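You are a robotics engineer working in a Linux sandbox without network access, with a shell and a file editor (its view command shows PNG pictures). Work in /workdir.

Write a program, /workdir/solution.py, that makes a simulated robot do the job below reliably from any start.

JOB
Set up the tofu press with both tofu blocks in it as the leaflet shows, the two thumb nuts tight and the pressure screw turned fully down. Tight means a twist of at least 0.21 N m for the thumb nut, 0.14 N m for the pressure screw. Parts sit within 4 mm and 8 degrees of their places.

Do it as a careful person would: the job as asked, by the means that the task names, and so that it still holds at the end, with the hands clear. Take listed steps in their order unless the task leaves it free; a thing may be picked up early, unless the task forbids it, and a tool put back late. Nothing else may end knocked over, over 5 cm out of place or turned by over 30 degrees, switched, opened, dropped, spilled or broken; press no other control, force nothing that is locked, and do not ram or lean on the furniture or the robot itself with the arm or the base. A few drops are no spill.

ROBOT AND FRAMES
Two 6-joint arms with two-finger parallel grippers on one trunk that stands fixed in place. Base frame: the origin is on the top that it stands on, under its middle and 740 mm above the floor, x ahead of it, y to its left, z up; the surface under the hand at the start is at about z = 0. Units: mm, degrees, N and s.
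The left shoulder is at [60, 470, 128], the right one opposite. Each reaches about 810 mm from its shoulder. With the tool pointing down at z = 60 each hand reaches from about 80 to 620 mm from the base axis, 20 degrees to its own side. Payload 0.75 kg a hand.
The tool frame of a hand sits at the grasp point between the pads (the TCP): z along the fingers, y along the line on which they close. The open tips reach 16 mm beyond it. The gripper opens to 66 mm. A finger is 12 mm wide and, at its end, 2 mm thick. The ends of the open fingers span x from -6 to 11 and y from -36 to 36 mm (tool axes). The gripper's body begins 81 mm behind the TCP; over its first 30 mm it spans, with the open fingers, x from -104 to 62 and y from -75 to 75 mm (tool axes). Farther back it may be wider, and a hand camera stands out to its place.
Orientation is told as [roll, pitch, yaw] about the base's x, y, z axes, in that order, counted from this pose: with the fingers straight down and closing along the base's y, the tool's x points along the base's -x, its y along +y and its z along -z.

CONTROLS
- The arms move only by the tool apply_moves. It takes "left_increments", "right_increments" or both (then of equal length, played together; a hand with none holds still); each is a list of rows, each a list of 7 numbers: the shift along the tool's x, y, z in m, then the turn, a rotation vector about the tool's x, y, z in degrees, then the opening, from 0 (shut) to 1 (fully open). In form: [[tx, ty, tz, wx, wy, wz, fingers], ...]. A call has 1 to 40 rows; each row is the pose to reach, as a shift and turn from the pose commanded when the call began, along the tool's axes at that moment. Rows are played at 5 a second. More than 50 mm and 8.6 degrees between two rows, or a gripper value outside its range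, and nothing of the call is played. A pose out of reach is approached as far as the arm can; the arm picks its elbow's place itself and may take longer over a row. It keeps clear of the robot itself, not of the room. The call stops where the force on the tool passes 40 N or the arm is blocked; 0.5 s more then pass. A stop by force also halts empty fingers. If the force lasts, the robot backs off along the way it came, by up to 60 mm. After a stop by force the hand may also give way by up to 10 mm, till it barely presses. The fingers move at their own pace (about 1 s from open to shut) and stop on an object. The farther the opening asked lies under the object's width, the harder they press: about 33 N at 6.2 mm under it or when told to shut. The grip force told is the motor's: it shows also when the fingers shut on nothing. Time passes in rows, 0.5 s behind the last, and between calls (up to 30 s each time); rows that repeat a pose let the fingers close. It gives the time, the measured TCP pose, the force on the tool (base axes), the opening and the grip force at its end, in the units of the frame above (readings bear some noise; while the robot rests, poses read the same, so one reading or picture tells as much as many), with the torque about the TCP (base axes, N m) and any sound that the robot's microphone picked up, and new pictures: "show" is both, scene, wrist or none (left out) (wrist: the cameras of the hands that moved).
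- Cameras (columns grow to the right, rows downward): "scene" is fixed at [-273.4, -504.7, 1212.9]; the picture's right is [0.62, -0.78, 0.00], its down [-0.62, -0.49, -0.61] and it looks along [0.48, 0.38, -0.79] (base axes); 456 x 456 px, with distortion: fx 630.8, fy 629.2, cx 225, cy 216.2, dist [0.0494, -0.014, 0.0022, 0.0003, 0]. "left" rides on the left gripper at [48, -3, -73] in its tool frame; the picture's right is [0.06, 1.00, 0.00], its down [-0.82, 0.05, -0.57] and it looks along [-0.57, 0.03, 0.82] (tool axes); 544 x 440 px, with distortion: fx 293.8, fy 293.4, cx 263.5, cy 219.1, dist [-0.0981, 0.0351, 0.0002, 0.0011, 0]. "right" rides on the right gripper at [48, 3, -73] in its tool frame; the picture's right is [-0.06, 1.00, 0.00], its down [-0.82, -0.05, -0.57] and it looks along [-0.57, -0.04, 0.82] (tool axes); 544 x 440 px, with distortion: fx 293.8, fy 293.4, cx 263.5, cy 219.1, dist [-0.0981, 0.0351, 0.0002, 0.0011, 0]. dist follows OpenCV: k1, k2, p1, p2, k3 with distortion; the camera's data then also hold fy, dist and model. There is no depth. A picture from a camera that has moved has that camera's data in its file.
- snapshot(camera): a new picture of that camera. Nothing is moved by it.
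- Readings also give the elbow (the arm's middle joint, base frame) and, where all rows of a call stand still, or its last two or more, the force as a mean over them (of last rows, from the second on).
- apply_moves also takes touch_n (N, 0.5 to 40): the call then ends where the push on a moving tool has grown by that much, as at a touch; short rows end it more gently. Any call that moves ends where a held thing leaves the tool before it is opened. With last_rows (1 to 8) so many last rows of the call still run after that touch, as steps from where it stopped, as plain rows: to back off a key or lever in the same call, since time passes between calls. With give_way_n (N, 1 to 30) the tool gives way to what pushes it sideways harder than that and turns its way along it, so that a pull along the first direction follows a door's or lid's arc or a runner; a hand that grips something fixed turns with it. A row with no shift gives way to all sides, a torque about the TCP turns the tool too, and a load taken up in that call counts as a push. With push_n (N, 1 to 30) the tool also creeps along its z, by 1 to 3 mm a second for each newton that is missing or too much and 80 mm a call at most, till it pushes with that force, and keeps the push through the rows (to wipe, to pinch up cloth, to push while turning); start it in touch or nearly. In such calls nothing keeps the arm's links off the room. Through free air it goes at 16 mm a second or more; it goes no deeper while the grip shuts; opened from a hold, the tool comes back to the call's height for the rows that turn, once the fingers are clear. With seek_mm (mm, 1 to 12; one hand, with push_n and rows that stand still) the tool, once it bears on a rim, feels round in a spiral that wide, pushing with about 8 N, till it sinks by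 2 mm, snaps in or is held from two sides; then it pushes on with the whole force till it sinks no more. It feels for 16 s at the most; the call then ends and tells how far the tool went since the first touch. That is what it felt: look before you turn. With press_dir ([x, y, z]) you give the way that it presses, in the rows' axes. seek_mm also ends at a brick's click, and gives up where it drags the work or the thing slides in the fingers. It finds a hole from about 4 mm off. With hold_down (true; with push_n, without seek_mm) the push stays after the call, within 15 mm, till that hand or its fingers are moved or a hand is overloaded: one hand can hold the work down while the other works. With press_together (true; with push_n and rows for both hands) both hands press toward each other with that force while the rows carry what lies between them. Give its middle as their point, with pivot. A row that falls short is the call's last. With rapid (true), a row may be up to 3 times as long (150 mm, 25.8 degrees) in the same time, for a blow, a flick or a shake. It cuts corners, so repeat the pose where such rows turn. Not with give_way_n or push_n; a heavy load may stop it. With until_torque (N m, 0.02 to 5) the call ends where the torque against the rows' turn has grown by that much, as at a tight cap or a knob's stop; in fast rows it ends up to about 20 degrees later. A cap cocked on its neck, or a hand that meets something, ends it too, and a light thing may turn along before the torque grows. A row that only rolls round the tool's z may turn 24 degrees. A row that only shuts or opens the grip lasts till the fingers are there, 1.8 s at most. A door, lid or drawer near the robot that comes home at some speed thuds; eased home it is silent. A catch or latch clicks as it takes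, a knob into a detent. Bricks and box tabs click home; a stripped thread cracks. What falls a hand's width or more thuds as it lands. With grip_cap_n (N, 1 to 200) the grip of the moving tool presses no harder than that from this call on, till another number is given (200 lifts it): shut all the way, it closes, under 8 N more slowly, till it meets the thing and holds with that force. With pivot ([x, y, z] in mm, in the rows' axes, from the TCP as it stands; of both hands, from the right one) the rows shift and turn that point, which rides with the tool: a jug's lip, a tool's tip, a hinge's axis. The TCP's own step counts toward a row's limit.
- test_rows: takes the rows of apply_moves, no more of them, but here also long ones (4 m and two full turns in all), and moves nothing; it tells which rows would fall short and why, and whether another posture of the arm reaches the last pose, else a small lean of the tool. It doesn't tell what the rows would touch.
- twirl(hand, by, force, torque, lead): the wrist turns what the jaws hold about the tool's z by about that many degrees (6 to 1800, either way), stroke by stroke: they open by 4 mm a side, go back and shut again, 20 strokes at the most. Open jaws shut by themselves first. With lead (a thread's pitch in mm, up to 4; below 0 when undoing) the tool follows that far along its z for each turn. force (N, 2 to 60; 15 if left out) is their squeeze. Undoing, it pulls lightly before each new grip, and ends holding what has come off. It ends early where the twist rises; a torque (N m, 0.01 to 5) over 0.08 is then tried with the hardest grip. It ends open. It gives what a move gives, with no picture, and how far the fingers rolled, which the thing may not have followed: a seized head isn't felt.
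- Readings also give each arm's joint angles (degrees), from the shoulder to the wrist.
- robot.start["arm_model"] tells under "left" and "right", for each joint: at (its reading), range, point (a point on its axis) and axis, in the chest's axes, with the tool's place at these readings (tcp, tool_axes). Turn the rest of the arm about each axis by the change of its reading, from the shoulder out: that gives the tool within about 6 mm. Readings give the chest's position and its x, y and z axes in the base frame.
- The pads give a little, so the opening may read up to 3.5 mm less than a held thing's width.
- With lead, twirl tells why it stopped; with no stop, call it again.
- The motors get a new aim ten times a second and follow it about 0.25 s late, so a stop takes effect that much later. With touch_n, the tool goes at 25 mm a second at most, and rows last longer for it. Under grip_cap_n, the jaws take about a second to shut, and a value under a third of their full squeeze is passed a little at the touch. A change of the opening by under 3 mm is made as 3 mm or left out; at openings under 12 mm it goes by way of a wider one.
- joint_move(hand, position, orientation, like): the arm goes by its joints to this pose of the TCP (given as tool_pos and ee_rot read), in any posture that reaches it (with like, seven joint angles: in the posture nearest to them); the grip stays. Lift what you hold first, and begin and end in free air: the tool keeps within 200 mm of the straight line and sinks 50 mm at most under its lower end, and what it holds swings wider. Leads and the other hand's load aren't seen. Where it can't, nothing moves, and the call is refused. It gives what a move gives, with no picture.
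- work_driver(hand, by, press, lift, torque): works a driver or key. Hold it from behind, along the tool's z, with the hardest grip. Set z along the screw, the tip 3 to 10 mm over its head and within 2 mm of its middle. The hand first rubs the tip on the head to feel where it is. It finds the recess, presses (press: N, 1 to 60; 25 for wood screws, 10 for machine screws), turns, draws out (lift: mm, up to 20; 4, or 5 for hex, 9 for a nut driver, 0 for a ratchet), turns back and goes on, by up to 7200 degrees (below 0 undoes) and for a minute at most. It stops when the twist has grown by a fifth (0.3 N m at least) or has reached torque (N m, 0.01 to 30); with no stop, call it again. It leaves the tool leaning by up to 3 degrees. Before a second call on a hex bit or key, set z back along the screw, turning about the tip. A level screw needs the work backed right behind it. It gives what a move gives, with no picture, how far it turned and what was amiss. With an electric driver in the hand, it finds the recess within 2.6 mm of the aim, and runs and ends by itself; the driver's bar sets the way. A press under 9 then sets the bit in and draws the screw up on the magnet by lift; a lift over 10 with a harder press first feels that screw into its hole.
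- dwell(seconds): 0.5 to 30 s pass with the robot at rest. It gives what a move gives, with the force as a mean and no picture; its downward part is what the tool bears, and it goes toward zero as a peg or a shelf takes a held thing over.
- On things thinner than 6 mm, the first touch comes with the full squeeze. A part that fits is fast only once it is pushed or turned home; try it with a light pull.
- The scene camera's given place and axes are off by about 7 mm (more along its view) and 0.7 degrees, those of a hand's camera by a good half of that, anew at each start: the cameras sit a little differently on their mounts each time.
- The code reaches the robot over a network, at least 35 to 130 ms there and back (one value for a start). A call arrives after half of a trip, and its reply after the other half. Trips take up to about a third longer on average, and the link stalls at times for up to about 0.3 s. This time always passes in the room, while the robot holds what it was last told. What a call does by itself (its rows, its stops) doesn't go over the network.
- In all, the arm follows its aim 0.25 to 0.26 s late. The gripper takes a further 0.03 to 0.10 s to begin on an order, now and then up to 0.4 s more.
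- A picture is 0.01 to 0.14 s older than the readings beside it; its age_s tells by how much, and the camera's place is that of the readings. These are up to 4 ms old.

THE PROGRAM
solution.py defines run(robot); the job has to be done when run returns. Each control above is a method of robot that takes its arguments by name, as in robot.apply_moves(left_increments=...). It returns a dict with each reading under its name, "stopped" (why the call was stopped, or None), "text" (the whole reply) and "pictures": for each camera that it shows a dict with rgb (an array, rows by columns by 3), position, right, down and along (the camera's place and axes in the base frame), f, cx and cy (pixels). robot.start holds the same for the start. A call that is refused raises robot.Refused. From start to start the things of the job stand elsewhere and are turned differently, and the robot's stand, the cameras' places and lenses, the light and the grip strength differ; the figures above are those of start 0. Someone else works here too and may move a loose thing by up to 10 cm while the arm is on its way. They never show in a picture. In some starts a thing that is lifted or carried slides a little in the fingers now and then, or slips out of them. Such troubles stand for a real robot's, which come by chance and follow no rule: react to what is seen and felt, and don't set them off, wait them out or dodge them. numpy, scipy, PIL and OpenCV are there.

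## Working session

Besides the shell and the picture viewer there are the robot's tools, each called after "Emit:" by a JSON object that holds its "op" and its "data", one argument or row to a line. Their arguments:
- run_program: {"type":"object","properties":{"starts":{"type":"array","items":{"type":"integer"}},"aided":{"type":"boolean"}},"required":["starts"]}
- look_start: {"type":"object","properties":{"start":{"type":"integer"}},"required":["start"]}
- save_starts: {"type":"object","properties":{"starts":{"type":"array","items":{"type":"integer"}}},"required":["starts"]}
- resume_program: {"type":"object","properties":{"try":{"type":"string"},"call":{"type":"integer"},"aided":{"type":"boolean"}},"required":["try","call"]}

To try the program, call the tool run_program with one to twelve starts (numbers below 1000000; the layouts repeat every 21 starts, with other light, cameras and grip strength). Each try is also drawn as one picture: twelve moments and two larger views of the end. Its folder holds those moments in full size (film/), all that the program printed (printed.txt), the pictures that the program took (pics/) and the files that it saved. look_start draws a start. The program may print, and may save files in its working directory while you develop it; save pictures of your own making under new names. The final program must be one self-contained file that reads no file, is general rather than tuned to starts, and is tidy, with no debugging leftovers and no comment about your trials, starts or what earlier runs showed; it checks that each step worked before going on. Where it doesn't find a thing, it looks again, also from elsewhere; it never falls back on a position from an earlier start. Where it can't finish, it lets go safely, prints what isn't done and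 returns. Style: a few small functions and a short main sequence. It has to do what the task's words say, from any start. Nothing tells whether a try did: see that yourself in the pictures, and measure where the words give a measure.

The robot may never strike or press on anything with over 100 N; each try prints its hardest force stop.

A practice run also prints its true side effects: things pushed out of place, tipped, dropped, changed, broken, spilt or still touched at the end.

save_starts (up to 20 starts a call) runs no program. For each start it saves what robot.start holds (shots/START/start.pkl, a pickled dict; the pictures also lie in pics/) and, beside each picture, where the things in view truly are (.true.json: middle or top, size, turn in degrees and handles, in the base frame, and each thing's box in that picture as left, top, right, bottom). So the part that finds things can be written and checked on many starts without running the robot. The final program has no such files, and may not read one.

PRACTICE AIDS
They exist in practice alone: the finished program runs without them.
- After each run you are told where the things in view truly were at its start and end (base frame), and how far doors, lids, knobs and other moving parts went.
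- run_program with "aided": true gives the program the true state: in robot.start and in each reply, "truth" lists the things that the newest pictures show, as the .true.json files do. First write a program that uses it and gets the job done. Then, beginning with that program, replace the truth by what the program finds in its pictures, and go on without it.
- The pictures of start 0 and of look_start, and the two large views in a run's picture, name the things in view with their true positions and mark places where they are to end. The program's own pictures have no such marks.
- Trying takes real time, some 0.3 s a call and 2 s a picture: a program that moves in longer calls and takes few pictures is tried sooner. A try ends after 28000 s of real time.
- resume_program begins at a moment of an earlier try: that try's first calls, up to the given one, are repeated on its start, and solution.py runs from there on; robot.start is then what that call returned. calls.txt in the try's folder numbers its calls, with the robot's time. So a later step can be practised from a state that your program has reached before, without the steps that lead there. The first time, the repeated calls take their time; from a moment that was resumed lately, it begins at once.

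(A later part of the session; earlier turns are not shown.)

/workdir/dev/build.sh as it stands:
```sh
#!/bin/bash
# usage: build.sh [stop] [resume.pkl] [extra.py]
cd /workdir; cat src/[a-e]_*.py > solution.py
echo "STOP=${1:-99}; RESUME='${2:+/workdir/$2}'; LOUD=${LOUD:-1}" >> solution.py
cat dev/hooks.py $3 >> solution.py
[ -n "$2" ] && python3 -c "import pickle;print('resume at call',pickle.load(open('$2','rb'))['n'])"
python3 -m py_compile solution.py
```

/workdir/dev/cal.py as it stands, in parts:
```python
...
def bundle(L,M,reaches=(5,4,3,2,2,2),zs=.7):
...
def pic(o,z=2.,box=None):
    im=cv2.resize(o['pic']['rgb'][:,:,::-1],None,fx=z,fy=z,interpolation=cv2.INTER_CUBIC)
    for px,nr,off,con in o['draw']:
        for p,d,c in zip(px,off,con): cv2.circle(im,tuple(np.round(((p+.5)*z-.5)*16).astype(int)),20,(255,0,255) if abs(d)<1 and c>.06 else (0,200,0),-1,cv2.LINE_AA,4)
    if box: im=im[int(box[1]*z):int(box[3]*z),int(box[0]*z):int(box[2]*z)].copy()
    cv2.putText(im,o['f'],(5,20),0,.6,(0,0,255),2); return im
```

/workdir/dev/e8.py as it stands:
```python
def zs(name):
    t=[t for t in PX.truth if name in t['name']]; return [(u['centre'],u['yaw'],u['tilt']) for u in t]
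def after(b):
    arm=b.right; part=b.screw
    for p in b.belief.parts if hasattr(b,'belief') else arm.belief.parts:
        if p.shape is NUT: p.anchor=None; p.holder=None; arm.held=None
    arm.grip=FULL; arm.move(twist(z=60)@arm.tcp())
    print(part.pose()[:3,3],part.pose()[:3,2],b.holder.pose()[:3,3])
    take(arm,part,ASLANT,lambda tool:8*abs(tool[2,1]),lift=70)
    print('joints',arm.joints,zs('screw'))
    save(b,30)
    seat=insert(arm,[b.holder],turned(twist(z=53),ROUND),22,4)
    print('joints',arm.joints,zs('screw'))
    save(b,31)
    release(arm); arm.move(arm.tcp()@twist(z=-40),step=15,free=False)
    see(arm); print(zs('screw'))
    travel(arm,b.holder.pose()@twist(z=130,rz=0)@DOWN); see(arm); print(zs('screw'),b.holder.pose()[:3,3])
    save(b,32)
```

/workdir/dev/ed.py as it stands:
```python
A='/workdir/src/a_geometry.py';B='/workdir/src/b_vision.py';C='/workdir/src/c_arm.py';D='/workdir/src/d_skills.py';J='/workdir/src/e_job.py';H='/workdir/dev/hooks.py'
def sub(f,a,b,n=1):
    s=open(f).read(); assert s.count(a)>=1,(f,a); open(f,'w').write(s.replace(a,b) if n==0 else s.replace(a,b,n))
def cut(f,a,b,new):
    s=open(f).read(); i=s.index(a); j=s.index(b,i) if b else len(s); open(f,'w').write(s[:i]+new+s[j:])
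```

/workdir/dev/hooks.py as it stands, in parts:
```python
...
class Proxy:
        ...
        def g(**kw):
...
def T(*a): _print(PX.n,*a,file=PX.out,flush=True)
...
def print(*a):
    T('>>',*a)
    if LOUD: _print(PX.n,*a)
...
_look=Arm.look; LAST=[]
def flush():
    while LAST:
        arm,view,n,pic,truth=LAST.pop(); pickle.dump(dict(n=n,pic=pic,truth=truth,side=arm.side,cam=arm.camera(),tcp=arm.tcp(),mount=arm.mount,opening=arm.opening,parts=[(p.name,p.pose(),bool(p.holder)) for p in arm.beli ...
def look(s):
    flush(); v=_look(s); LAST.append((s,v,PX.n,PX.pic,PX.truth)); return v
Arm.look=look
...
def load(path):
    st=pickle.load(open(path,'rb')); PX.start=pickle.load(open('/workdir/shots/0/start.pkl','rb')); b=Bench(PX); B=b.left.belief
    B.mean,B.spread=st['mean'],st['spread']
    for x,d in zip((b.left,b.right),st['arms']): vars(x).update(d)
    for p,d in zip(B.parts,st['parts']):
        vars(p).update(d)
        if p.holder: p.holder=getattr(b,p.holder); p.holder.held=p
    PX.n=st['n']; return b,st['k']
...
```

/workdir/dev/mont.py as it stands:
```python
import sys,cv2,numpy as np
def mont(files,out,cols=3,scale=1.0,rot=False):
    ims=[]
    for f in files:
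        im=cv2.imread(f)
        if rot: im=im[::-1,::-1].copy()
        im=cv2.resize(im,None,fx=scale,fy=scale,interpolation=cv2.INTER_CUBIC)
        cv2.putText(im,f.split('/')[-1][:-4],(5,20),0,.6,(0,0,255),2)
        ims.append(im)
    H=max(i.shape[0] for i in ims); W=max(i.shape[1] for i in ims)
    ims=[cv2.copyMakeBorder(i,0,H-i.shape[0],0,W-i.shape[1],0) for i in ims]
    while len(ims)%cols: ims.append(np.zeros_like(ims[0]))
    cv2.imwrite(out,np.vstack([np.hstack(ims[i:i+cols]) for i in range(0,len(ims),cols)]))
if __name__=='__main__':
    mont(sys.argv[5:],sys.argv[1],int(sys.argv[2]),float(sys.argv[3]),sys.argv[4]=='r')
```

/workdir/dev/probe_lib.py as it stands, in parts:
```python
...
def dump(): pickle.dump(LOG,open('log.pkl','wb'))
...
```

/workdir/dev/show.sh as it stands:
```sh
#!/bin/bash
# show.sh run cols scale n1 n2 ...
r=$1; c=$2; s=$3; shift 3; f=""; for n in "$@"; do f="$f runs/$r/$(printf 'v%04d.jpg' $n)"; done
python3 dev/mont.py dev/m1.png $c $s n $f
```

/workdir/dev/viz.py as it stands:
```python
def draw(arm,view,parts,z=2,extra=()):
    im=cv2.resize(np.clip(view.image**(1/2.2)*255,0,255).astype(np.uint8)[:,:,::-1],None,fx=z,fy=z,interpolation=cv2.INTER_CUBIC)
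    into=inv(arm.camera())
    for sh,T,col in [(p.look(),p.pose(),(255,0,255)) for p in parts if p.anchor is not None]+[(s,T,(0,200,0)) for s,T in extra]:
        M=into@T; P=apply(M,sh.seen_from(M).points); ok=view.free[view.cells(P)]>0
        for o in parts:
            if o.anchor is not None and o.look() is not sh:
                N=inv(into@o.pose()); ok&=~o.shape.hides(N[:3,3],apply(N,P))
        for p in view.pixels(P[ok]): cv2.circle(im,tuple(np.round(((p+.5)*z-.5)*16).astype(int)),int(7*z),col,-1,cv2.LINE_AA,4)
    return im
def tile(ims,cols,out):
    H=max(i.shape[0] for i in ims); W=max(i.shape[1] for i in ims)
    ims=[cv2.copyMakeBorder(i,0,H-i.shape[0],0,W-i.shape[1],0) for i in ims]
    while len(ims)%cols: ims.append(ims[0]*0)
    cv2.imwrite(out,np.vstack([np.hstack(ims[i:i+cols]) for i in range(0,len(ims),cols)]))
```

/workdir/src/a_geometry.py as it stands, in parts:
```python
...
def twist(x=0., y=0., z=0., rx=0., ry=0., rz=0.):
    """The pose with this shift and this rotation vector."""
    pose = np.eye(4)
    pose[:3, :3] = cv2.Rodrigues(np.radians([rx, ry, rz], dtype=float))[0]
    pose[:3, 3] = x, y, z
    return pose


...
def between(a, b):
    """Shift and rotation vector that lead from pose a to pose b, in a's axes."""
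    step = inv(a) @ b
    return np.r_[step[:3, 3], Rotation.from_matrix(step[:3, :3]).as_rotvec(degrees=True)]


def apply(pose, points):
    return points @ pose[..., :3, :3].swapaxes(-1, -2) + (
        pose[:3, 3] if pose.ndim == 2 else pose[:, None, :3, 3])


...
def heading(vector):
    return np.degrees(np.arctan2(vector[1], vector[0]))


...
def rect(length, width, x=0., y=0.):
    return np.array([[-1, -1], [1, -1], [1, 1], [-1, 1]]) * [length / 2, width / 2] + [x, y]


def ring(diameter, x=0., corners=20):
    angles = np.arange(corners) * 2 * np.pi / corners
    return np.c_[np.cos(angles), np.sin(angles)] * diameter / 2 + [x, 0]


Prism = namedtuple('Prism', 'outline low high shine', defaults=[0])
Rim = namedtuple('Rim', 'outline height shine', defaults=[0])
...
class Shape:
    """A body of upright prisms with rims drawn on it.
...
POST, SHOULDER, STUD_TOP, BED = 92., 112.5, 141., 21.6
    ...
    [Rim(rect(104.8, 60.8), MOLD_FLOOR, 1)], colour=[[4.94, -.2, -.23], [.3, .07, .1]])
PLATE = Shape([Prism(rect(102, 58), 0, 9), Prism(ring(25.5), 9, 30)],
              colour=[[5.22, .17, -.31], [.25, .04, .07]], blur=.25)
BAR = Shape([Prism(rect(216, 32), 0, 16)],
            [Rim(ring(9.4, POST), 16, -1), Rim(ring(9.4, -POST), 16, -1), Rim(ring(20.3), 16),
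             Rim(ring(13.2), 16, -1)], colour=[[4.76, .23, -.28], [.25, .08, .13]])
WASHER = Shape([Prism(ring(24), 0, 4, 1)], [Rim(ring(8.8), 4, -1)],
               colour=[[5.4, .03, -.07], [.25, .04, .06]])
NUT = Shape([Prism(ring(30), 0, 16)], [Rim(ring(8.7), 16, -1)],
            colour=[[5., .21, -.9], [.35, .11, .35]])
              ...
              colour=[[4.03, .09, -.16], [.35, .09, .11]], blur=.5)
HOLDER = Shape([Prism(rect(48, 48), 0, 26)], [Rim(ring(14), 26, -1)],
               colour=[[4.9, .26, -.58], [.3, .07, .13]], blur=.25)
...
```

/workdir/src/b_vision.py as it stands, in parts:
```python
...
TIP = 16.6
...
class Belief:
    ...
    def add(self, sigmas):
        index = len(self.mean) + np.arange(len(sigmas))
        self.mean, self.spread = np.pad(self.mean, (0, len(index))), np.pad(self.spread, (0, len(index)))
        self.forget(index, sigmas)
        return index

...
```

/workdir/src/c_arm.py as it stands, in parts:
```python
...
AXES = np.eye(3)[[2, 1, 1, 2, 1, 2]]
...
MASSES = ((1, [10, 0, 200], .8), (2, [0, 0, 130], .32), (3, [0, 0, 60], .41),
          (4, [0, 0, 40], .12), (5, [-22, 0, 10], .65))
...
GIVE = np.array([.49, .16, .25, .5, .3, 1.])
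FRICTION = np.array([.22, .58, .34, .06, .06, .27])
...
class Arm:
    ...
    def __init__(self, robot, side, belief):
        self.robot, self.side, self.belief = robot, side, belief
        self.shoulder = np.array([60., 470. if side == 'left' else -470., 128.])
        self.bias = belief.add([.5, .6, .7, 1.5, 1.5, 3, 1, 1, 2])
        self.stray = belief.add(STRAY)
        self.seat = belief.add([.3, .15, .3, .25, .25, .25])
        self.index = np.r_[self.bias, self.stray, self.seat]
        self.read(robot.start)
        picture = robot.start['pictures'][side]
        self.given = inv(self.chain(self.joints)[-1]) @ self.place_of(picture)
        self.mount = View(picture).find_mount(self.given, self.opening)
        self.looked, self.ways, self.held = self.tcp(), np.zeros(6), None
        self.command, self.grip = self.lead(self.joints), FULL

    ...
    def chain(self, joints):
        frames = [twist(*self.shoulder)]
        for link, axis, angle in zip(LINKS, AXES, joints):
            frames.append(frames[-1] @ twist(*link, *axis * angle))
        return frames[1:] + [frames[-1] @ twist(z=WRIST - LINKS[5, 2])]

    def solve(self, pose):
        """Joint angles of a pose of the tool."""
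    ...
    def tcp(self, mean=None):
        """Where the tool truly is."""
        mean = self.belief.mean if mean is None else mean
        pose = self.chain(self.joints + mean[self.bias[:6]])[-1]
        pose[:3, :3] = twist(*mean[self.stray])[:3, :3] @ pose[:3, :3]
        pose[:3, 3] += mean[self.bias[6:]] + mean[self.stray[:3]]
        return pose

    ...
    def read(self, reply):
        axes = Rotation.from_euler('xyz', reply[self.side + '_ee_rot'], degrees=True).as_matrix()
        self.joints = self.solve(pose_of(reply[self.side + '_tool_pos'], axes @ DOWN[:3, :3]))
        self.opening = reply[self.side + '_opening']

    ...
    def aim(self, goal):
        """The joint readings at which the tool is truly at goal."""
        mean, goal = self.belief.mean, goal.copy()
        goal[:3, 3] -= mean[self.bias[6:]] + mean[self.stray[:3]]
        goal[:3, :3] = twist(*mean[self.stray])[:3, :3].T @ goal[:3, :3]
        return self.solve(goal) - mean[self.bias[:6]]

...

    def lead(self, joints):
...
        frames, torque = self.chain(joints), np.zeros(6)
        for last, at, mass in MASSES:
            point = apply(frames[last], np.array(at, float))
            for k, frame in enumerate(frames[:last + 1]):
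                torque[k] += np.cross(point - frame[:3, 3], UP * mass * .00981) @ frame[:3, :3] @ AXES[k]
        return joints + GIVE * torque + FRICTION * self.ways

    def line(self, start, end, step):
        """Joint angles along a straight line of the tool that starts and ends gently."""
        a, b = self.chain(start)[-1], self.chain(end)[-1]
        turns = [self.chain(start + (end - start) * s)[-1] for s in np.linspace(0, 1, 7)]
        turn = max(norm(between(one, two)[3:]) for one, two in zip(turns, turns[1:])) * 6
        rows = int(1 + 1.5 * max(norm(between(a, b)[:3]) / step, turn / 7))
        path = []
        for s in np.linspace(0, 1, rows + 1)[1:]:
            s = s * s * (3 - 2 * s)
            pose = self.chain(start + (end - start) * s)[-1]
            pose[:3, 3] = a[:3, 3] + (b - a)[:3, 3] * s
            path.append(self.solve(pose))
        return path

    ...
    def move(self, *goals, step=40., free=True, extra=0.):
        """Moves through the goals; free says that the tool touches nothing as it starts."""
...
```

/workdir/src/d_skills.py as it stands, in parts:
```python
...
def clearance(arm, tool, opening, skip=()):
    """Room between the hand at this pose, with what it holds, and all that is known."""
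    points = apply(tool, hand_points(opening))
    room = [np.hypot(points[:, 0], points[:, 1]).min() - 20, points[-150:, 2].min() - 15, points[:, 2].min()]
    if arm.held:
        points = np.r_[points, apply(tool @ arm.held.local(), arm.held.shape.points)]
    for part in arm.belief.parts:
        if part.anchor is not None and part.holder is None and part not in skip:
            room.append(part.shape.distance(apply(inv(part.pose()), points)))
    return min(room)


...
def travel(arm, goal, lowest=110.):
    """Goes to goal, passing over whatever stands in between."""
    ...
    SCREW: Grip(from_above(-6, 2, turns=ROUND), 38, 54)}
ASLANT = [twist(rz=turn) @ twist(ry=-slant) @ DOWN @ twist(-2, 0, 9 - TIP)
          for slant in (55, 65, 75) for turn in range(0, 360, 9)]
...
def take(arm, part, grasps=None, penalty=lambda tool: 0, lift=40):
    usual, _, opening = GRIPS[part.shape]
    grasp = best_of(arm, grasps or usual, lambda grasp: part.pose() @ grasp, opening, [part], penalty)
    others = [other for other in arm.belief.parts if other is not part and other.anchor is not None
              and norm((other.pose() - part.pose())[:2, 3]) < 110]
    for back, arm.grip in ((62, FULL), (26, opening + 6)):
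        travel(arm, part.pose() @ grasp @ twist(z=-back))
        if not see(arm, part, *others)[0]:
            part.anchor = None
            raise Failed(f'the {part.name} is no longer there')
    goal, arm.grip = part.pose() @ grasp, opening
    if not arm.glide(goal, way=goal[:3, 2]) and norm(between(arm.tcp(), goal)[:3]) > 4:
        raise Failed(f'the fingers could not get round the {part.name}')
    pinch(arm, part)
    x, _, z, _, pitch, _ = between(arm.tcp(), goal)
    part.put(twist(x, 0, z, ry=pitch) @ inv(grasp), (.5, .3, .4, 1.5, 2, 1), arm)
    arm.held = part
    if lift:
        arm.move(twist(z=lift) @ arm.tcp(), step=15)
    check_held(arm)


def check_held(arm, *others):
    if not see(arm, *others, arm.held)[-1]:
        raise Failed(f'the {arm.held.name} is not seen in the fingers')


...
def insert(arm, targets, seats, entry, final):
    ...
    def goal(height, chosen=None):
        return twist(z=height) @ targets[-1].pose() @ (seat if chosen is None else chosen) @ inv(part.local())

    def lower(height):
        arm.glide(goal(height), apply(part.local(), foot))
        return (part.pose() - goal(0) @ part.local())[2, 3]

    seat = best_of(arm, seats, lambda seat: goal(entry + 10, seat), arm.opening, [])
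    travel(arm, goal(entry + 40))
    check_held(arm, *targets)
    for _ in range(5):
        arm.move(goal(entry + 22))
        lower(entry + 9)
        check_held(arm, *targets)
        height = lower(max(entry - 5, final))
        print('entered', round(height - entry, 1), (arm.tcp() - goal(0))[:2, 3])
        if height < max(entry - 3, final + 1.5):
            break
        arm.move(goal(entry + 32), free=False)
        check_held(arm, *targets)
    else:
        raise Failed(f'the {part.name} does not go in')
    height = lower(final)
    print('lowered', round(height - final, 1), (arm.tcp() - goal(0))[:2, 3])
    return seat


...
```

View /workdir/dev/m1.png

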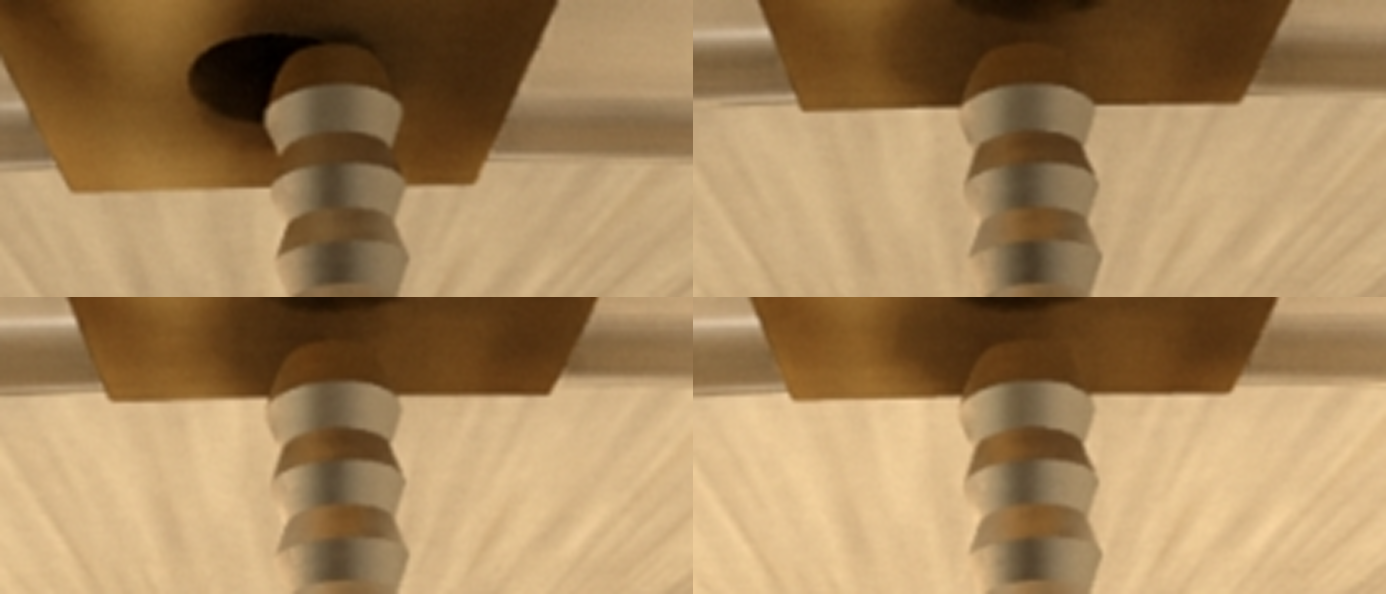

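```bash
cd /workdir && cat dev/cal.py; cat dev/c1.py
```

```text
import pickle,glob,sys
for f in sorted(glob.glob('/workdir/src/[a-d]_*.py')): exec(open(f).read())
exec(open('/workdir/dev/viz.py').read())
from scipy.spatial import cKDTree
np.set_printoptions(precision=2,suppress=True,linewidth=200)
KIND={'tofu press base':'BASE','drip pan':'PAN','tofu mold':'MOLD','tofu block':'TOFU','pressing plate':'PLATE','cross bar':'BAR','nylon washer':'WASHER','thumb nut':'NUT'}
MINE={'base':'BASE','drip pan':'PAN','mold':'MOLD','tofu block':'TOFU','pressing plate':'PLATE','cross bar':'BAR','washer':'WASHER','thumb nut':'NUT','pressure screw':'SCREW','screw holder':'HOLDER'}
def loadlooks(pats,maxd=230,kinds=None,least=.62):
    L=[]
    for pat in pats:
        for f in sorted(glob.glob('/workdir/runs/%s.pkl'%pat)):
            o=pickle.load(open(f,'rb')); o['f']=f[14:]; v=View(o['pic']); v.mask_fingers(o['mount'],o['opening']); o['v']=v
            o['held']=[(MINE[n],inv(o['cam'])@T) for n,T,h in o['parts'] if h]
            o['things']=[]; offs=[]
            for t in o['truth']:
                k=KIND.get(t['name'])
                if k is None or t['tilt']>0: continue
                T=twist(*t['centre'][:2],t['foot_top_z'][0],rz=t['yaw'])
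                if any(h and MINE[n]==k and norm((P-T)[:2,3])<30 for n,P,h in o['parts']): continue
                o['things'].append((k,T,(f[:25],k,*t['centre'],t['yaw'])))
                offs+=[(norm((T-o['cam'])[:3,3]),(T-P)[:3,3]) for n,P,h in o['parts'] if MINE[n]==k and norm((P-T)[:2,3])<12]
            if offs and any(norm((T-o['cam'])[:3,3])<maxd and (kinds is None or k in kinds) for k,T,_ in o['things']):
                def score(c):
                    into=inv(c); r=[]
                    for k,T,key in o['things']:
                        s=globals()[k].seen_from(into@T,[(globals()[k2],into@T2) for k2,T2,key2 in o['things'] if key2!=key]+[(globals()[k2],T2) for k2,T2 in o['held']])
                        n=v.free[v.cells(apply(into@T,s.points))].sum()
                        if n>10 and norm((into@T)[:3,3])<330: r.append((v.rate(s,(into@T)[None],2)[0],n))
                    return np.average([a for a,n in r],weights=[n for a,n in r]) if r else 0
                sc,c=max([(score(c),c) for c in [twist(d[0],d[1],0)@o['cam'] for _,d in offs]],key=lambda a:a[0]); v.edge_maps.cache_clear()
                o['cam0']=o['cam'].copy(); o['cam']=c; o['score']=sc
                if sc>least: L.append(o)
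    return L
def bundle(L,M,reaches=(5,4,3,2,2,2),zs=.7):
    gi={};g=[];sg=[]
    for k,(fn,p,s) in M.items(): gi[k]=np.arange(len(g),len(g)+len(p)); g+=list(p); sg+=list(s)
    ii={}
    for o in L:
        for k,T,key in o['things']:
            if key not in ii: ii[key]=np.arange(len(g),len(g)+4); g+=[0]*4; sg+=[.3,.3,.1 if T[2,3]<30 else .3,.3]
        o['i']=np.arange(len(g),len(g)+6); g+=[0]*6; sg+=[2,2,zs,.3,.3,.3]
    g=np.array(g,float); g0=g.copy(); sg=np.array(sg,float)
    def cam(o,g): c=twist(*o['cam'][:3,3]); return c@twist(*g[o['i']])@inv(c)@o['cam']
    def pose(T,key,g): x,y,z,r=g[ii[key]]; return T@twist(x,y,z,rz=r)
    for reach in reaches:
        sh={k:(M[k][0](*g[gi[k]]) if k in M else globals()[k]) for k in MINE.values()}
        dS={k:[M[k][0](*(g[gi[k]]+.002*e)) for e in np.eye(len(gi[k]))] for k in M}
        H=np.diag(1/sg**2); b=(g0-g)/sg**2; stat={}
        for o in L:
            v=o['v']; into=inv(cam(o,g)); o['draw']=[]
            for k,T,key in o['things']:
                P=into@pose(T,key,g)
                if norm(P[:3,3])>330: continue
                cov=[(sh[k2],into@pose(T2,key2,g)) for k2,T2,key2 in o['things'] if key2!=key]+[(sh[k2],T2) for k2,T2 in o['held']]
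                s=sh[k].seen_from(P,cov); ok=v.free[v.cells(apply(P,s.points))]>0
                if ok.sum()<8: continue
                pts,tan=s.points[ok],s.tangents[ok]; px=v.pixels(apply(P,pts)); nr=unit(v.pixels(apply(P,pts+.1*tan))-px)[:,::-1]*[1,-1]
                off,con=v.edge_offsets(px,nr,s.doubts[ok],reach); idx=list(o['i'])+list(ii[key]); J=[]
                for j in idx:
                    g2=g.copy(); g2[j]+=.01; J.append(((v.pixels(apply(inv(cam(o,g2))@pose(T,key,g2),pts))-px)*nr).sum(1)/.01)
                if k in M:
                    for s2 in dS[k]:
                        s2=s2.seen_from(P); d,n=cKDTree(np.c_[s2.points,s2.tangents]).query(np.c_[pts,tan])
                        J.append(((v.pixels(apply(P,pts+np.where(d[:,None]<.02,s2.points[n]-pts,0)))-px)*nr).sum(1)/.002)
                    idx+=list(gi[k])
                J=np.array(J).T; w=np.minimum(con/.08,1)**2/(1+(off/(reach/2.5))**2); w=w/.4**2/(1+w.sum()/50)
                H[np.ix_(idx,idx)]+=J.T*w@J; b[idx]+=J.T*w@off; stat.setdefault(k,[]).append(np.mean((con>.06)&(abs(off)<1)))
                o['draw'].append((px,nr,off,con))
        g=g+np.linalg.solve(H,b)
    sd=np.sqrt(np.diag(inv(H)))
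    for k in M: print(k,g[gi[k]],'+-',sd[gi[k]])
    print({k:(len(s),round(np.mean(s),2)) for k,s in stat.items()})
    for o in L: o['fit']=cam(o,g); o['dz']=g[o['i']][2]
    return g
def pic(o,z=2.,box=None):
    im=cv2.resize(o['pic']['rgb'][:,:,::-1],None,fx=z,fy=z,interpolation=cv2.INTER_CUBIC)
    for px,nr,off,con in o['draw']:
        for p,d,c in zip(px,off,con): cv2.circle(im,tuple(np.round(((p+.5)*z-.5)*16).astype(int)),20,(255,0,255) if abs(d)<1 and c>.06 else (0,200,0),-1,cv2.LINE_AA,4)
    if box: im=im[int(box[1]*z):int(box[3]*z),int(box[0]*z):int(box[2]*z)].copy()
    cv2.putText(im,o['f'],(5,20),0,.6,(0,0,255),2); return im
exec(open('/workdir/dev/cal.py').read())
L=loadlooks(['014_start0/l00*','014_start0/l01[0-2]*','014_start2/l00*','014_start2/l01[0-6]*','016_start0/l0[01]*','016_start1/l0[01]*','016_start1/l02[0-6]*'],300); print(len(L))
M={'PAN':(lambda L,W,l,w,h,fl,fw,fz:Shape([Prism(rect(123,79),0,2)]+walls(127.5,83.5,1.8,0,h-.3),[Rim(rect(L,W),h,1),Rim(rect(l,w),h,-1),Rim(rect(fl,fw),fz,1)],outlined=False),[126.1,82.1,123.6,79.5,19.8,121.5,77.5,3.5],[1,1,1,1,.5,1,1,1]),
'TOFU':(lambda l,w,lo,hi,r:Shape([Prism(rect(l-2*r,w-2*r),lo+r,hi-r,1)],rounding=r),[49.1,55.1,.05,40,2.5],[1,1,.5,.5,2]),
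'BASE':(lambda lo,bed,sho,top,d1,d2,rl,ry,rw,rx,rt,rh,post:Shape([Prism(rect(230,130),lo,bed,-1)]+[p for s in(1,-1) for p in(Prism(ring(d1,s*post),bed,sho),Prism(ring(d2,s*post,14),sho,top),Prism(rect(rl,rt,y=s*ry),bed,bed+rh,1),Prism(rect(rt,rw,x=s*rx),bed,bed+rh,1))]),[4,22,113,140.7,15,8,69,45.5,43,67.5,5,9,92],[2,1,2,2,.5,.5,1,1,1,1,.5,1,.3])}
bundle(L,M,(6,5,4,3,3,3,3,2),1.5)
print(np.mean([o['dz'] for o in L]))
S={o['f']:o for o in L}
tile([pic(S[k],1.5) for k in('016_start0/l0046.pkl','016_start0/l0086.pkl','016_start0/l0204.pkl','014_start0/l0096.pkl') if k in S],2,'dev/m1.png')
```

```bash
cd /workdir && python3 - <<'EOF'
s=open('dev/cal.py').read()
s=s.replace("sg+=[.3,.3,.1 if T[2,3]<30 else .3,.3]","sg+=[5,5,.01,5] if k=='HOLDER' else [.3,.3,.1 if T[2,3]<30 else .3,.3]")
s=s.replace("    for o in L: o['fit']","    print({k:g[i] for k,i in ii.items() if 'HOLDER' in k})\n    for o in L: o['fit']")
open('dev/cal.py','w').write(s)
EOF
cat > dev/c2.py <<'EOF'
exec(open('/workdir/dev/cal.py').read())
L=loadlooks(['017_start1/l0[23]*','019_start1/l0*','020_start1/l04[12]*','025_start1/l0499','025_start1/l050*','025_start1/l0511'],330,least=.58); print(len(L),[o['f'][-8:-4] for o in L])
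for o in L:
    h=[T for n,T,_ in o['parts'] if n=='screw holder']
    if h: H=h[0]
for o in L:
    o['things'].append(('HOLDER',twist(430,-266,4,rz=heading(H[:3,0])),('HOLDER',)))
M={'HOLDER':(lambda l,w,h,d:Shape([Prism(rect(l,w),0,h)],[Rim(ring(d),h,-1)]),[46,46,24,14],[5,5,5,3]),
'PLATE':(lambda l,w,lo,h,d,top:Shape([Prism(rect(l,w),lo,h),Prism(ring(d),h,top)]),[102,58,0,9,25.5,30],[2,2,1,2,2,2]),
'BAR':(lambda l,w,lo,h,d1,d2,d3,z2:Shape([Prism(rect(l,w),lo,h)],[Rim(ring(d1,POST),h,-1),Rim(ring(d1,-POST),h,-1),Rim(ring(d2),z2),Rim(ring(d3),z2,-1)]),[216,32,0,16,9.4,20.3,13.2,16],[1,1,1,1,1,1,1,1]),
'WASHER':(lambda d,h,e:Shape([Prism(ring(d),0,h,1)],[Rim(ring(e),h,-1)]),[24,4,8.8],[1,.5,1]),
'NUT':(lambda d,h,e:Shape([Prism(ring(d),0,h)],[Rim(ring(e),h,-1)]),[30,16,8.7],[1,.5,1]),
}
bundle(L,M,(9,8,6,5,4,3,3,3,2),1.5)
print(np.array([o['dz'] for o in L]))
pickle.dump([(o['f'],pic(o,1.3)) for o in L],open('dev/c2.pkl','wb'))
EOF
time python3 dev/c2.py
```

```text
37 ['0211', '0213', '0232', '0235', '0237', '0239', '0246', '0248', '0254', '0257', '0259', '0269', '0287', '0290', '0292', '0299', '0302', '0304', '0310', '0320', '0333', '0351', '0354', '0356', '0361', '0364', '0370', '0381', '0384', '0386', '0392', '0395', '0397', '0414', '0417', '0419', '0428']
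HOLDER [44.53 44.73 25.78 14.88] +- [0.11 0.09 0.07 0.07]
PLATE [100.95  57.48   0.59   9.76  25.04  29.54] +- [0.06 0.05 0.15 0.12 0.06 0.15]
BAR [216.48  32.01   0.19  16.47   9.69  20.23  13.2   16.66] +- [0.1  0.03 0.13 0.11 0.08 0.06 0.06 0.12]
WASHER [24.3   3.96  8.93] +- [0.04 0.06 0.03]
NUT [29.55 15.94  8.72] +- [0.03 0.07 0.03]
{'BASE': (30, np.float64(0.88)), 'PAN': (28, np.float64(0.86)), 'MOLD': (27, np.float64(0.85)), 'TOFU': (27, np.float64(0.82)), 'PLATE': (18, np.float64(0.79)), 'BAR': (17, np.float64(0.92)), 'WASHER': (19, np.float64(0.97)), 'NUT': (20, np.float64(0.83)), 'HOLDER': (12, np.float64(0.96))}
{('HOLDER',): array([ 4.33,  2.29,  0.  , -0.2 ])}
[-0.15 -0.42 -0.79 -0.59 -1.23 -0.48 -1.51 -1.58 -1.45 -0.86 -0.6  -0.71 -0.94 -2.33 -2.19 -2.46 -0.17 -0.45 -0.26 -0.42 -0.44 -0.66 -1.07 -0.97 -1.26 -1.16 -0.97 -1.33 -2.27 -1.82 -1.66 -0.62 -0.6
 -0.56 -1.35 -0.96 -0.52]
real	0m27.951s
user	0m27.511s
sys	0m0.692s
```

```bash
cd /workdir && python3 - <<'EOF'
exec(open('dev/ed.py').read())
sub(A,"Prism(rect(102, 58), 0, 9), Prism(ring(25.5), 9, 30)","Prism(rect(101, 57.5), .3, 9.6), Prism(ring(25.1), 9.6, 29.6)")
sub(A,"""[Prism(rect(216, 32), 0, 16)],
            [Rim(ring(9.4, POST), 16, -1), Rim(ring(9.4, -POST), 16, -1), Rim(ring(20.3), 16),
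             Rim(ring(13.2), 16, -1)]""","""[Prism(rect(216.2, 32), 0, 16.2)],
            [Rim(ring(9.6, POST), 16.2, -1), Rim(ring(9.6, -POST), 16.2, -1), Rim(ring(20.2), 16.4),
             Rim(ring(13.2), 16.4, -1)]""")
sub(A,"ring(30), 0, 16)","ring(29.6), 0, 16)")
sub(A,"[Prism(rect(48, 48), 0, 26)], [Rim(ring(14), 26, -1)]","[Prism(rect(44.4, 44.4), 0, 26)], [Rim(ring(14.9), 26, -1)]")
sub(C,"        self.index = np.r_[self.bias, self.stray, self.seat]","        self.sag = belief.add([.01, .01, .01, 1., 1., .01])\n        self.index = np.r_[self.bias, self.stray, self.seat, self.sag]")
sub(C,"        pose = self.chain(self.joints + mean[self.bias[:6]])[-1]","        pose = self.chain(self.joints + mean[self.bias[:6]] + mean[self.sag] * self.load)[-1]")
sub(C,"        return self.solve(goal) - mean[self.bias[:6]]","        joints = self.solve(goal) - mean[self.bias[:6]]\n        return joints - mean[self.sag] * self.torques(joints)")
sub(C,"        self.opening = reply[self.side + '_opening']","        self.opening, self.load = reply[self.side + '_opening'], self.torques(self.joints)")
cut(C,"    def lead(self, joints):","    def line(",'''    def torques(self, joints):
        """What the joints bear of the arm's own weight, in N m."""
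        frames, torque = np.array(self.chain(joints)), np.zeros(6)
        axes = np.einsum('kij,kj->ki', frames[:6, :3, :3], AXES)
        for last, at, mass in MASSES:
            levers = apply(frames[last], np.array(at, float)) - frames[:6, :3, 3]
            torque += (levers[:, 1] * axes[:, 0] - levers[:, 0] * axes[:, 1]) * mass * .00981 * (np.arange(6) <= last)
        return torque

    def lead(self, joints):
        """The command that holds these joint angles against weight and friction."""
        return joints + GIVE * self.torques(joints) + FRICTION * self.ways

''')
sub(D,"""    travel(arm, goal(entry + 40))
    check_held(arm, *targets)
    for _ in range(5):
        arm.move(goal(entry + 22))
        lower(entry + 9)
""","""    slanted = goal(0)[2, 2] > -.9
    for _ in range(5):
        travel(arm, goal(entry + 38) @ twist(z=-15 * slanted, ry=28 * slanted))
        check_held(arm, *targets)
        arm.move(goal(entry + 22))
        lower(entry + 7)
""")
sub(D,"""        arm.move(goal(entry + 32), free=False)
        check_held(arm, *targets)
""","""        arm.move(twist(z=20) @ arm.tcp(), free=False)
""")
sub(H,"    B.mean,B.spread=st['mean'],st['spread']\n","""    B.mean,B.spread=st['mean'],st['spread']
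    if 'sag' not in st['arms'][0]:
        for d,x in zip(st['arms'],(b.left,b.right)): d['sag']=B.add([.01,.01,.01,1,1,.01]); d['index']=np.r_[d['index'],d['sag']]; d['load']=x.torques(d['joints'])
""")
sub(H,"    flush(); v=_look(s);","    flush(); v=_look(s); T('   bias',s.belief.mean[s.bias],s.belief.mean[s.sag][3:5]);")
EOF
sed -i 's/turned(twist(z=53),ROUND),22,4)/turned(twist(z=49),ROUND),26,3)/; s/lambda tool:8\*abs(tool\[2,1\])/lambda tool:8*abs(tool[2,1])-8*tool[2,2]/' dev/e8.py
sed -i 's/    print(part.pose()\[:3,3\],part/    b.holder.put(twist(z=5)@b.holder.pose())\n&/' dev/e8.py
LOUD=1 dev/build.sh 10 runs/021_start1/ck21.pkl dev/e8.py
```

```text
resume at call 494
```

Emit:
{"op": "resume_program", "data": {
  "try": "021_start1",
  "call": 494,
  "aided": true
}}

```text
start 1: the program ran to its end; ended at 714 s after 14 calls; force stops 0; side effects: tp prep b is still touched; picture: runs/026_start1/film.png
truly, at the start (base frame, mm): tofu press base middle [340.0, 75.0, 71.0], turned -12.0 degrees; drip pan middle [263.0, 399.0, 14.0], turned -94.0 degrees; tofu mold middle [366.0, 416.0, 35.0], turned -94.0 degrees; tofu block middle [355.0, 303.0, 24.0], turned 139.0 degrees; tofu block middle [458.0, 341.0, 24.0], turned -94.0 degrees; pressing plate middle [250.0, -147.0, 19.0], turned -78.0 degrees; cross bar middle [326.0, -201.0, 12.0], turned -89.0 degrees; nylon washer middle [423.0, -129.0, 15.0], turned -89.0 degrees; nylon washer middle [424.0, -189.0, 15.0], turned -89.0 degrees; thumb nut middle [377.0, -181.0, 12.0], turned 116.0 degrees; thumb nut middle [275.0, -237.0, 12.0], turned 100.0 degrees; pressure screw middle [386.0, -313.0, 24.0], turned -99.0 degrees; beige prep tray middle [359.0, -200.0, 15.0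], turned -89.0 degrees; blue prep tray middle [358.0, 383.0, 6.0], turned -94.0 degrees; tofu press leaflet middle [643.0, 184.0, 133.0], turned -88.0 degrees
truly, at the end (base frame, mm): tofu press base middle [234.0, -8.0, 71.0], turned 0.0 degrees; drip pan middle [235.0, -8.0, 32.0], turned 0.0 degrees; tofu mold middle [238.0, -9.0, 57.0], turned 0.0 degrees; tofu block middle [264.0, -9.0, 54.0], turned 179.0 degrees; tofu block middle [211.0, -9.0, 54.0], turned 0.0 degrees; pressing plate middle [239.0, -8.0, 89.0], turned 0.0 degrees; cross bar middle [235.0, -7.0, 120.0], turned -180.0 degrees; nylon washer middle [326.0, -8.0, 130.0], turned -53.0 degrees; nylon washer middle [143.0, -8.0, 130.0], turned -31.0 degrees; thumb nut middle [326.0, -8.0, 140.0], turned 111.0 degrees; pressure screw middle [388.0, -313.0, 24.0], turned -9.0 degrees; beige prep tray middle [359.0, -200.0, 15.0], turned -89.0 degrees; blue prep tray middle [358.0, 383.0, 6.0], turned -94.0 degrees; napkin middle [322.0, 614.0, 17.0], its own corners [[263.0, 677.0, 1.0], [244.0, 537.0, 1.0], [401.0, 548.0, 1.0], [384.0, 694.0, 1.0]], 25% lying open
494 == end
495 [ 391.2 -297.4   24.2] [ 0.2  1.  -0. ] [ 432.4 -269.     3.9]
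508 Traceback (most recent call last):
  File "solution.py", line 1139, in run
    if 'after' in globals(): after(b)
                             ~~~~~^^^
  File "solution.py", line 1151, in after
    take(arm,part,ASLANT,lambda tool:8*abs(tool[2,1])-8*tool[2,2],lift=70)
    ~~~~^^^^^^^^^^^^^^^^^^^^^^^^^^^^^^^^^^^^^^^^^^^^^^^^^^^^^^^^^^^^^^^^^^
  File "solution.py", line 845, in take
    raise Failed(f'the fingers could not get round the {part.name}')
<run_path>.Failed: the fingers could not get round the pressure screw
```

```bash
cd /workdir && grep -v '>>' runs/026_start1/trace.txt | cut -c1-170;  dev/show.sh 026_start1 2 0.7 $(ls runs/026_start1/v*.jpg | sed 's/.*v0*//; s/.jpg//')
```

```text
495 apply r [318.5 -11.6 210.3] F [-4.8 -8.7 -3.6] M 0.04 op 66.0 0.1 
496 test every row is in reach
497 apply r [ 370.  -260.8  106.3] F [ 3.5  5.5 -0.4] M -0.1 op 66.0 0.1 
498 apply r [ 371.8 -260.5   82.2] F [0.6 0.1 2.7] M 0.01 op 66.0 0.0 
499    bias [-0.3  0.2 -0.5 -0.7  1.7  1.4  1.8 -1.2  1.4] [0. 0.]
499    obs pressure screw True 0.00 0.76 0.76 75.00 0.74 0.76 75.00 shift [-0.6  0.2 -0.  -0.2  1.  -4.3] at [ 391.  -297.4   24.8]
499    obs screw holder True 0.00 0.96 0.86 94.00 0.96 0.86 94.00 shift [ 3.9  4.1  1.  -0.1  0.1  0.2] at [ 428.2 -265.2    5. ]
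500 apply r [ 373.5 -276.4   49.6] F [1.  1.5 1.6] M -0.01 op 60.1 0.0 
501    bias [-0.3  0.1 -0.5 -0.6  1.7  1.4  1.9 -1.2  1.2] [-0.  -0.1]
501    obs pressure screw True 0.00 0.73 0.68 108.00 0.77 0.69 106.00 shift [ 1.5  0.1 -0.  -0.2  0.4 -0.1] at [ 391.  -297.5   22.9]
501    obs screw holder True 0.00 0.97 0.83 80.00 0.97 0.83 80.00 shift [-0.1  0.   0.1 -0.   0.1 -0.2] at [ 427.8 -265.2    5.3]
502 apply r [ 376.8 -278.    45.2] F [ 0.6 -0.1  2.1] M 0.0 op 54.0 0.0 
502       glide 28.8 [  8.2  -7.2 -20.3] [-0.2  0.6  0. ] lag 0.0
503 apply r [ 379.  -278.8   41.2] F [2.1 1.8 1.8] M -0.06 op 54.0 0.0 
503       glide 23.0 [  6.   -6.4 -16.2] [-0.4  1.3  0.1] lag 0.0
504 apply r [ 380.  -281.5   37.8] F [-3.1 -3.6  0.8] M 0.09 op 54.0 0.1 
504       glide 18.4 [  5.   -3.7 -12.9] [ 0.  -0.4  0.1] lag 0.0
505 apply r [ 381.  -280.3   33.9] F [0.1 0.4 2.7] M 0.0 op 54.0 0.0 
505       glide 14.3 [ 3.9 -4.9 -9. ] [-0.2  0.2 -0.3] lag 0.9
506 apply r [ 383.4 -282.6   30.9] F [0.4 1.5 2.2] M -0.04 op 54.0 0.0 
506       glide 10.9 [ 1.5 -2.6 -6. ] [-0.5  0.  -0. ] lag 0.0
507 apply r [ 383.3 -282.9   28.9] F [-1.7  0.4  4.9] M -0.07 op 54.0 0.0 
507       glide 6.7 [ 1.6 -2.3 -4. ] [-0.4 -0.   0.1] lag 1.0
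508 apply r [ 383.4 -282.9   28.6] F [-5.6  0.8 14.6] M -0.16 op 54.0 0.1 
508       glide 4.8 [ 1.5 -2.3 -3.7] [-0.4 -0.   0.2] lag 5.0
```

View /workdir/dev/m1.png

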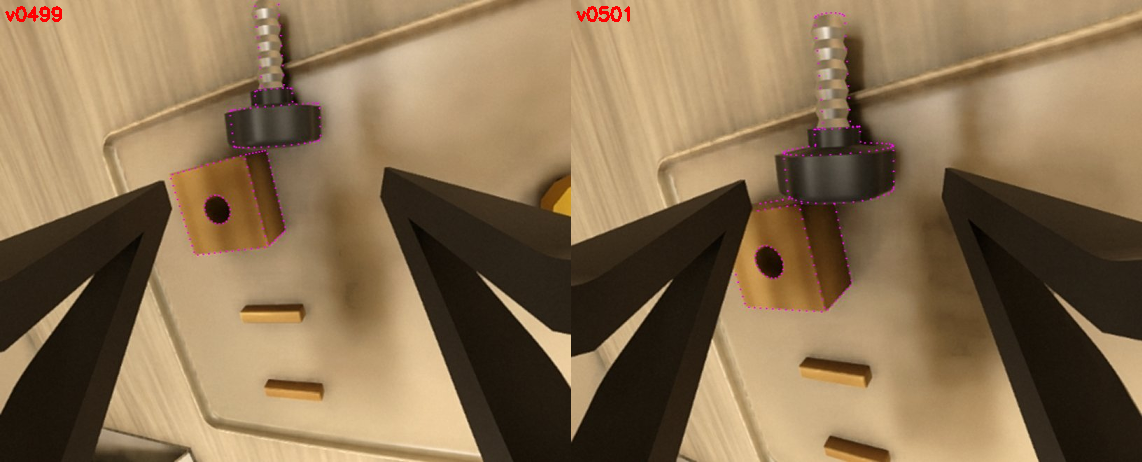

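```bash
cd /workdir && python3 - <<'EOF'
exec(open('dev/ed.py').read())
sub(D,"points[:, 2].min()]","points[:, 2].min() - 8]")
sub(D,"twist(-2, 0, 9 - TIP)","twist(-2, 0, 7.5 - TIP)")
sub(D,"norm(between(arm.tcp(), goal)[:3]) > 4:","norm(between(arm.tcp(), goal)[:3]) > 5:")
EOF
LOUD=1 dev/build.sh 10 runs/021_start1/ck21.pkl dev/e8.py
```

```text
resume at call 494
```

Emit:
{"op": "resume_program", "data": {
  "try": "021_start1",
  "call": 494,
  "aided": true
}}

```text
start 1: the program ran to its end; ended at 760 s after 44 calls; force stops 0; side effects: none; picture: runs/027_start1/film.png
truly, at the start (base frame, mm): tofu press base middle [340.0, 75.0, 71.0], turned -12.0 degrees; drip pan middle [263.0, 399.0, 14.0], turned -94.0 degrees; tofu mold middle [366.0, 416.0, 35.0], turned -94.0 degrees; tofu block middle [355.0, 303.0, 24.0], turned 139.0 degrees; tofu block middle [458.0, 341.0, 24.0], turned -94.0 degrees; pressing plate middle [250.0, -147.0, 19.0], turned -78.0 degrees; cross bar middle [326.0, -201.0, 12.0], turned -89.0 degrees; nylon washer middle [423.0, -129.0, 15.0], turned -89.0 degrees; nylon washer middle [424.0, -189.0, 15.0], turned -89.0 degrees; thumb nut middle [377.0, -181.0, 12.0], turned 116.0 degrees; thumb nut middle [275.0, -237.0, 12.0], turned 100.0 degrees; pressure screw middle [386.0, -313.0, 24.0], turned -99.0 degrees; beige prep tray middle [359.0, -200.0, 15.0], turned -89.0 degrees; blue prep tray middle [358.0, 383.0, 6.0], turned -94.0 degrees; tofu press leaflet middle [643.0, 184.0, 133.0], turned -88.0 degrees
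truly, at the end (base frame, mm): tofu press base middle [234.0, -8.0, 71.0], turned 0.0 degrees; drip pan middle [235.0, -8.0, 32.0], turned 0.0 degrees; tofu mold middle [238.0, -9.0, 57.0], turned 0.0 degrees; tofu block middle [264.0, -9.0, 54.0], turned 179.0 degrees; tofu block middle [211.0, -9.0, 54.0], turned 0.0 degrees; pressing plate middle [239.0, -8.0, 89.0], turned 0.0 degrees; cross bar middle [235.0, -7.0, 120.0], turned -180.0 degrees; nylon washer middle [326.0, -8.0, 130.0], turned -53.0 degrees; nylon washer middle [143.0, -8.0, 130.0], turned -31.0 degrees; thumb nut middle [326.0, -8.0, 140.0], turned 111.0 degrees; thumb nut middle [275.0, -236.0, 12.0], turned 101.0 degrees; pressure screw middle [427.0, -259.0, 37.0], turned 103.0 degrees; beige prep tray middle [359.0, -199.0, 15.0], turned -89.0 degrees; blue prep tray middle [358.0, 383.0, 6.0], turned -94.0 degrees; napkin middle [322.0, 614.0, 17.0], its own corners [[263.0, 677.0, 1.0], [244.0, 537.0, 1.0], [401.0, 548.0, 1.0], [384.0, 694.0, 1.0]], 25% lying open
494 == end
495 [ 391.2 -297.4   24.2] [ 0.2  1.  -0. ] [ 432.4 -269.     3.9]
512 joints [ 36.5  20.2  91.8 -14.2  86.7 -42.9] [([389.0, -315.0, 87.0], -8.0, 90)]
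526 entered -6.8 [-0.8  0. ]
531 lowered 0.6 [-0.4 -0.4]
531 joints [ 47.2  48.4  67.  -40.6 111.8 135.6] [([427.0, -260.0, 37.0], 103.0, 3)]
535 [([427.0, -259.0, 37.0], 103.0, 0)]
538 [([427.0, -259.0, 37.0], 103.0, 0)] [ 427.4 -265.3    5.2]
```

```bash
cd /workdir && grep -v '>>' runs/027_start1/trace.txt | cut -c1-150 | sed -n '22,80p';  dev/show.sh 027_start1 3 0.55 $(ls runs/027_start1/v*.jpg | sed 's/.*v0*//; s/.jpg//' | tail -6)
```

```text
507 apply r [ 392.  -282.8   32.7] F [0.7 2.2 8.8] M -0.03 op 53.7 0.0 
507       glide 7.4 [-1.4 -1.4 -4.2] [-0.2 -0.1  0.1] lag 1.7
508 apply r [ 392.2 -283.    32.3] F [ 0.4  2.9 13.4] M -0.02 op 53.6 0.1 
508       glide 4.5 [-1.6 -1.2 -3.8] [-0.5  0.1 -0.1] lag 5.3
509 apply r [ 394.7 -286.    30.1] F [1.2 1.  9. ] M -0.02 op 38.1 33.1 {'grip_cap_n': 200}
510 apply r [ 394.7 -286.    30. ] F [ 1.4  1.2 10.1] M 0.01 op 38.1 32.4 {'grip_cap_n': 200}
511 apply r [ 391.4 -286.6   93.2] F [ 0.1  0.  -4.2] M -0.04 op 38.1 33.1 
512    bias [-0.3  0.2 -0.5 -0.7  1.7  1.4  1.8 -1.3  1.2] [-0.   0.6]
512    obs pressure screw True 0.00 0.81 0.72 66.00 0.83 0.71 77.00 shift [-0.3 -0.2 -1.2 -0.3 -1.7  0. ] at [ 391.8 -299.1   89. ]
513 test every row is in reach
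514 apply r [ 428.  -236.5  127.2] F [-5.5 -6.  -0.7] M 0.06 op 38.1 33.0 
515 apply r [ 428.  -236.4  127.1] F [-6.  -6.3 -1.2] M 0.09 op 38.1 32.7 
516    bias [-0.3  0.2 -0.5 -0.7  1.7  1.4  1.8 -1.4  1.2] [0.  0.6]
516    obs screw holder True 0.00 0.86 0.65 33.00 0.92 0.67 32.00 shift [ 0.   0.   0.4 -0.1  0.  -0. ] at [ 427.4 -265.3    5.2]
516    obs pressure screw True 0.00 0.79 0.71 66.00 0.87 0.68 67.00 shift [-0.1 -0.1 -0.1  0.3 -0.   0.1] at [ 429.4 -247.9  121.3]
517 apply r [ 426.4 -250.7  104.5] F [-1.9 -1.5  0.4] M 0.02 op 38.1 32.6 
518 apply r [ 425.2 -251.8  100.4] F [0.9 0.1 1.7] M 0.01 op 38.1 32.7 
518       glide 15.7 [  0.9  -0.  -11.7] [0.1 0.3 0.1] lag 0.0
519 apply r [ 425.6 -251.9   96.1] F [-0.9 -0.6  0.4] M -0.04 op 38.1 32.9 
519       glide 11.7 [ 0.6  0.3 -7.4] [-0.   0.5  0.2] lag 0.0
520 apply r [ 426.5 -251.6   92.4] F [ 0.2 -0.5  1.5] M -0.05 op 38.1 33.0 
520       glide 7.4 [-0.5  0.  -3.7] [0.1 0.6 0. ] lag 0.0
521 apply r [ 426.2 -251.2   89.1] F [0.6 0.9 1.3] M 0.02 op 38.1 33.1 
521       glide 3.7 [-0.3 -0.4 -0.4] [ 0.1  0.5 -0. ] lag 0.0
522    bias [-0.3  0.2 -0.5 -0.7  1.7  1.4  1.8 -1.4  1.3] [ 0.  -0.4]
522    obs screw holder True 0.00 1.00 0.65 26.00 1.00 0.65 26.00 shift [-0. -0. -0. -0. -0. -0.] at [ 427.4 -265.3    5.2]
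522    obs pressure screw True 0.00 0.80 0.67 66.00 0.81 0.68 64.00 shift [-0.1 -0.  -0.   0.1 -0.1  0.1] at [ 427.4 -264.4   88.3]
523 apply r [ 426.5 -251.2   84.4] F [0.5 1.4 2.2] M -0.03 op 38.1 33.4 
523       glide 13.1 [-0.6 -0.7 -8. ] [ 0.3  0.6 -0.1] lag 0.0
524 apply r [ 425.3 -252.6   79.4] F [0.8 0.6 1.1] M -0.02 op 38.1 32.5 
524       glide 8.0 [ 0.7  0.9 -3.1] [0.3 0.9 0.2] lag 0.0
525 apply r [ 425.7 -252.9   77.7] F [1.4 0.5 2. ] M -0.04 op 38.1 33.7 
525       glide 3.1 [-0.   1.3 -1.4] [ 0.3  0.9 -0.2] lag 0.9
526 apply r [ 425.2 -252.5   74.5] F [-3.9 -5.6  1.6] M -0.04 op 38.1 32.6 
526       glide 1.4 [0.7 0.7 1.8] [ 0.1  0.8 -0.1] lag 0.0
527 apply r [ 427.1 -253.    71.4] F [1.9 0.2 1.5] M 0.0 op 38.1 32.7 
527       glide 16.2 [ -1.4   0.8 -13. ] [ 0.4  0.2 -0.1] lag 0.4
528 apply r [ 425.9 -253.4   68.3] F [ 0.7 -2.4  1.3] M 0.02 op 38.1 33.4 
528       glide 13.0 [-0.2  0.8 -9.8] [ 0.2 -0.1 -0.1] lag 1.0
529 apply r [ 425.4 -253.1   63.7] F [ 0.4 -2.4  1.7] M 0.0 op 38.1 33.3 
529       glide 9.8 [ 0.5  0.6 -5.3] [-0.1 -0.  -0.1] lag 0.9
530 apply r [ 425.3 -253.3   60.2] F [-2.  -3.4  3.6] M -0.01 op 38.1 32.6 
530       glide 5.3 [ 0.8  0.7 -1.7] [-0.2 -0.2  0.2] lag 0.0
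531 apply r [ 425.4 -252.8   59.1] F [-1.9 -4.3  4.3] M -0.03 op 38.1 32.8 
531       glide 1.7 [ 0.6 -0.  -0.6] [-0.1 -0.4  0.1] lag 0.6
532 apply r [ 425.  -249.7   56.8] F [-1.6 -1.   1.5] M 0.0 op 48.1 0.1 
533 apply r [ 425.  -249.6   56.7] F [-1.3 -1.   1.5] M 0.03 op 48.1 0.1 
534 apply r [ 424.5 -212.5   75.1] F [-6.9 -7.7  1.2] M -0.01 op 48.1 0.1 
535    bias [-0.3  0.2 -0.5 -0.7  1.7  1.4  1.8 -1.4  1.3] [-0.  -0.3]
536 apply r [ 429.4 -253.1  133.9] F [6.3 4.3 1.6] M -0.04 op 48.1 0.0 
537 apply r [ 429.4 -257.6  134.3] F [6.3 4.2 0.1] M -0.05 op 48.1 0.1 
538    bias [-0.3  0.2 -0.5 -0.7  1.7  1.4  1.8 -1.4  1.3] [-0.  -0.3]
```

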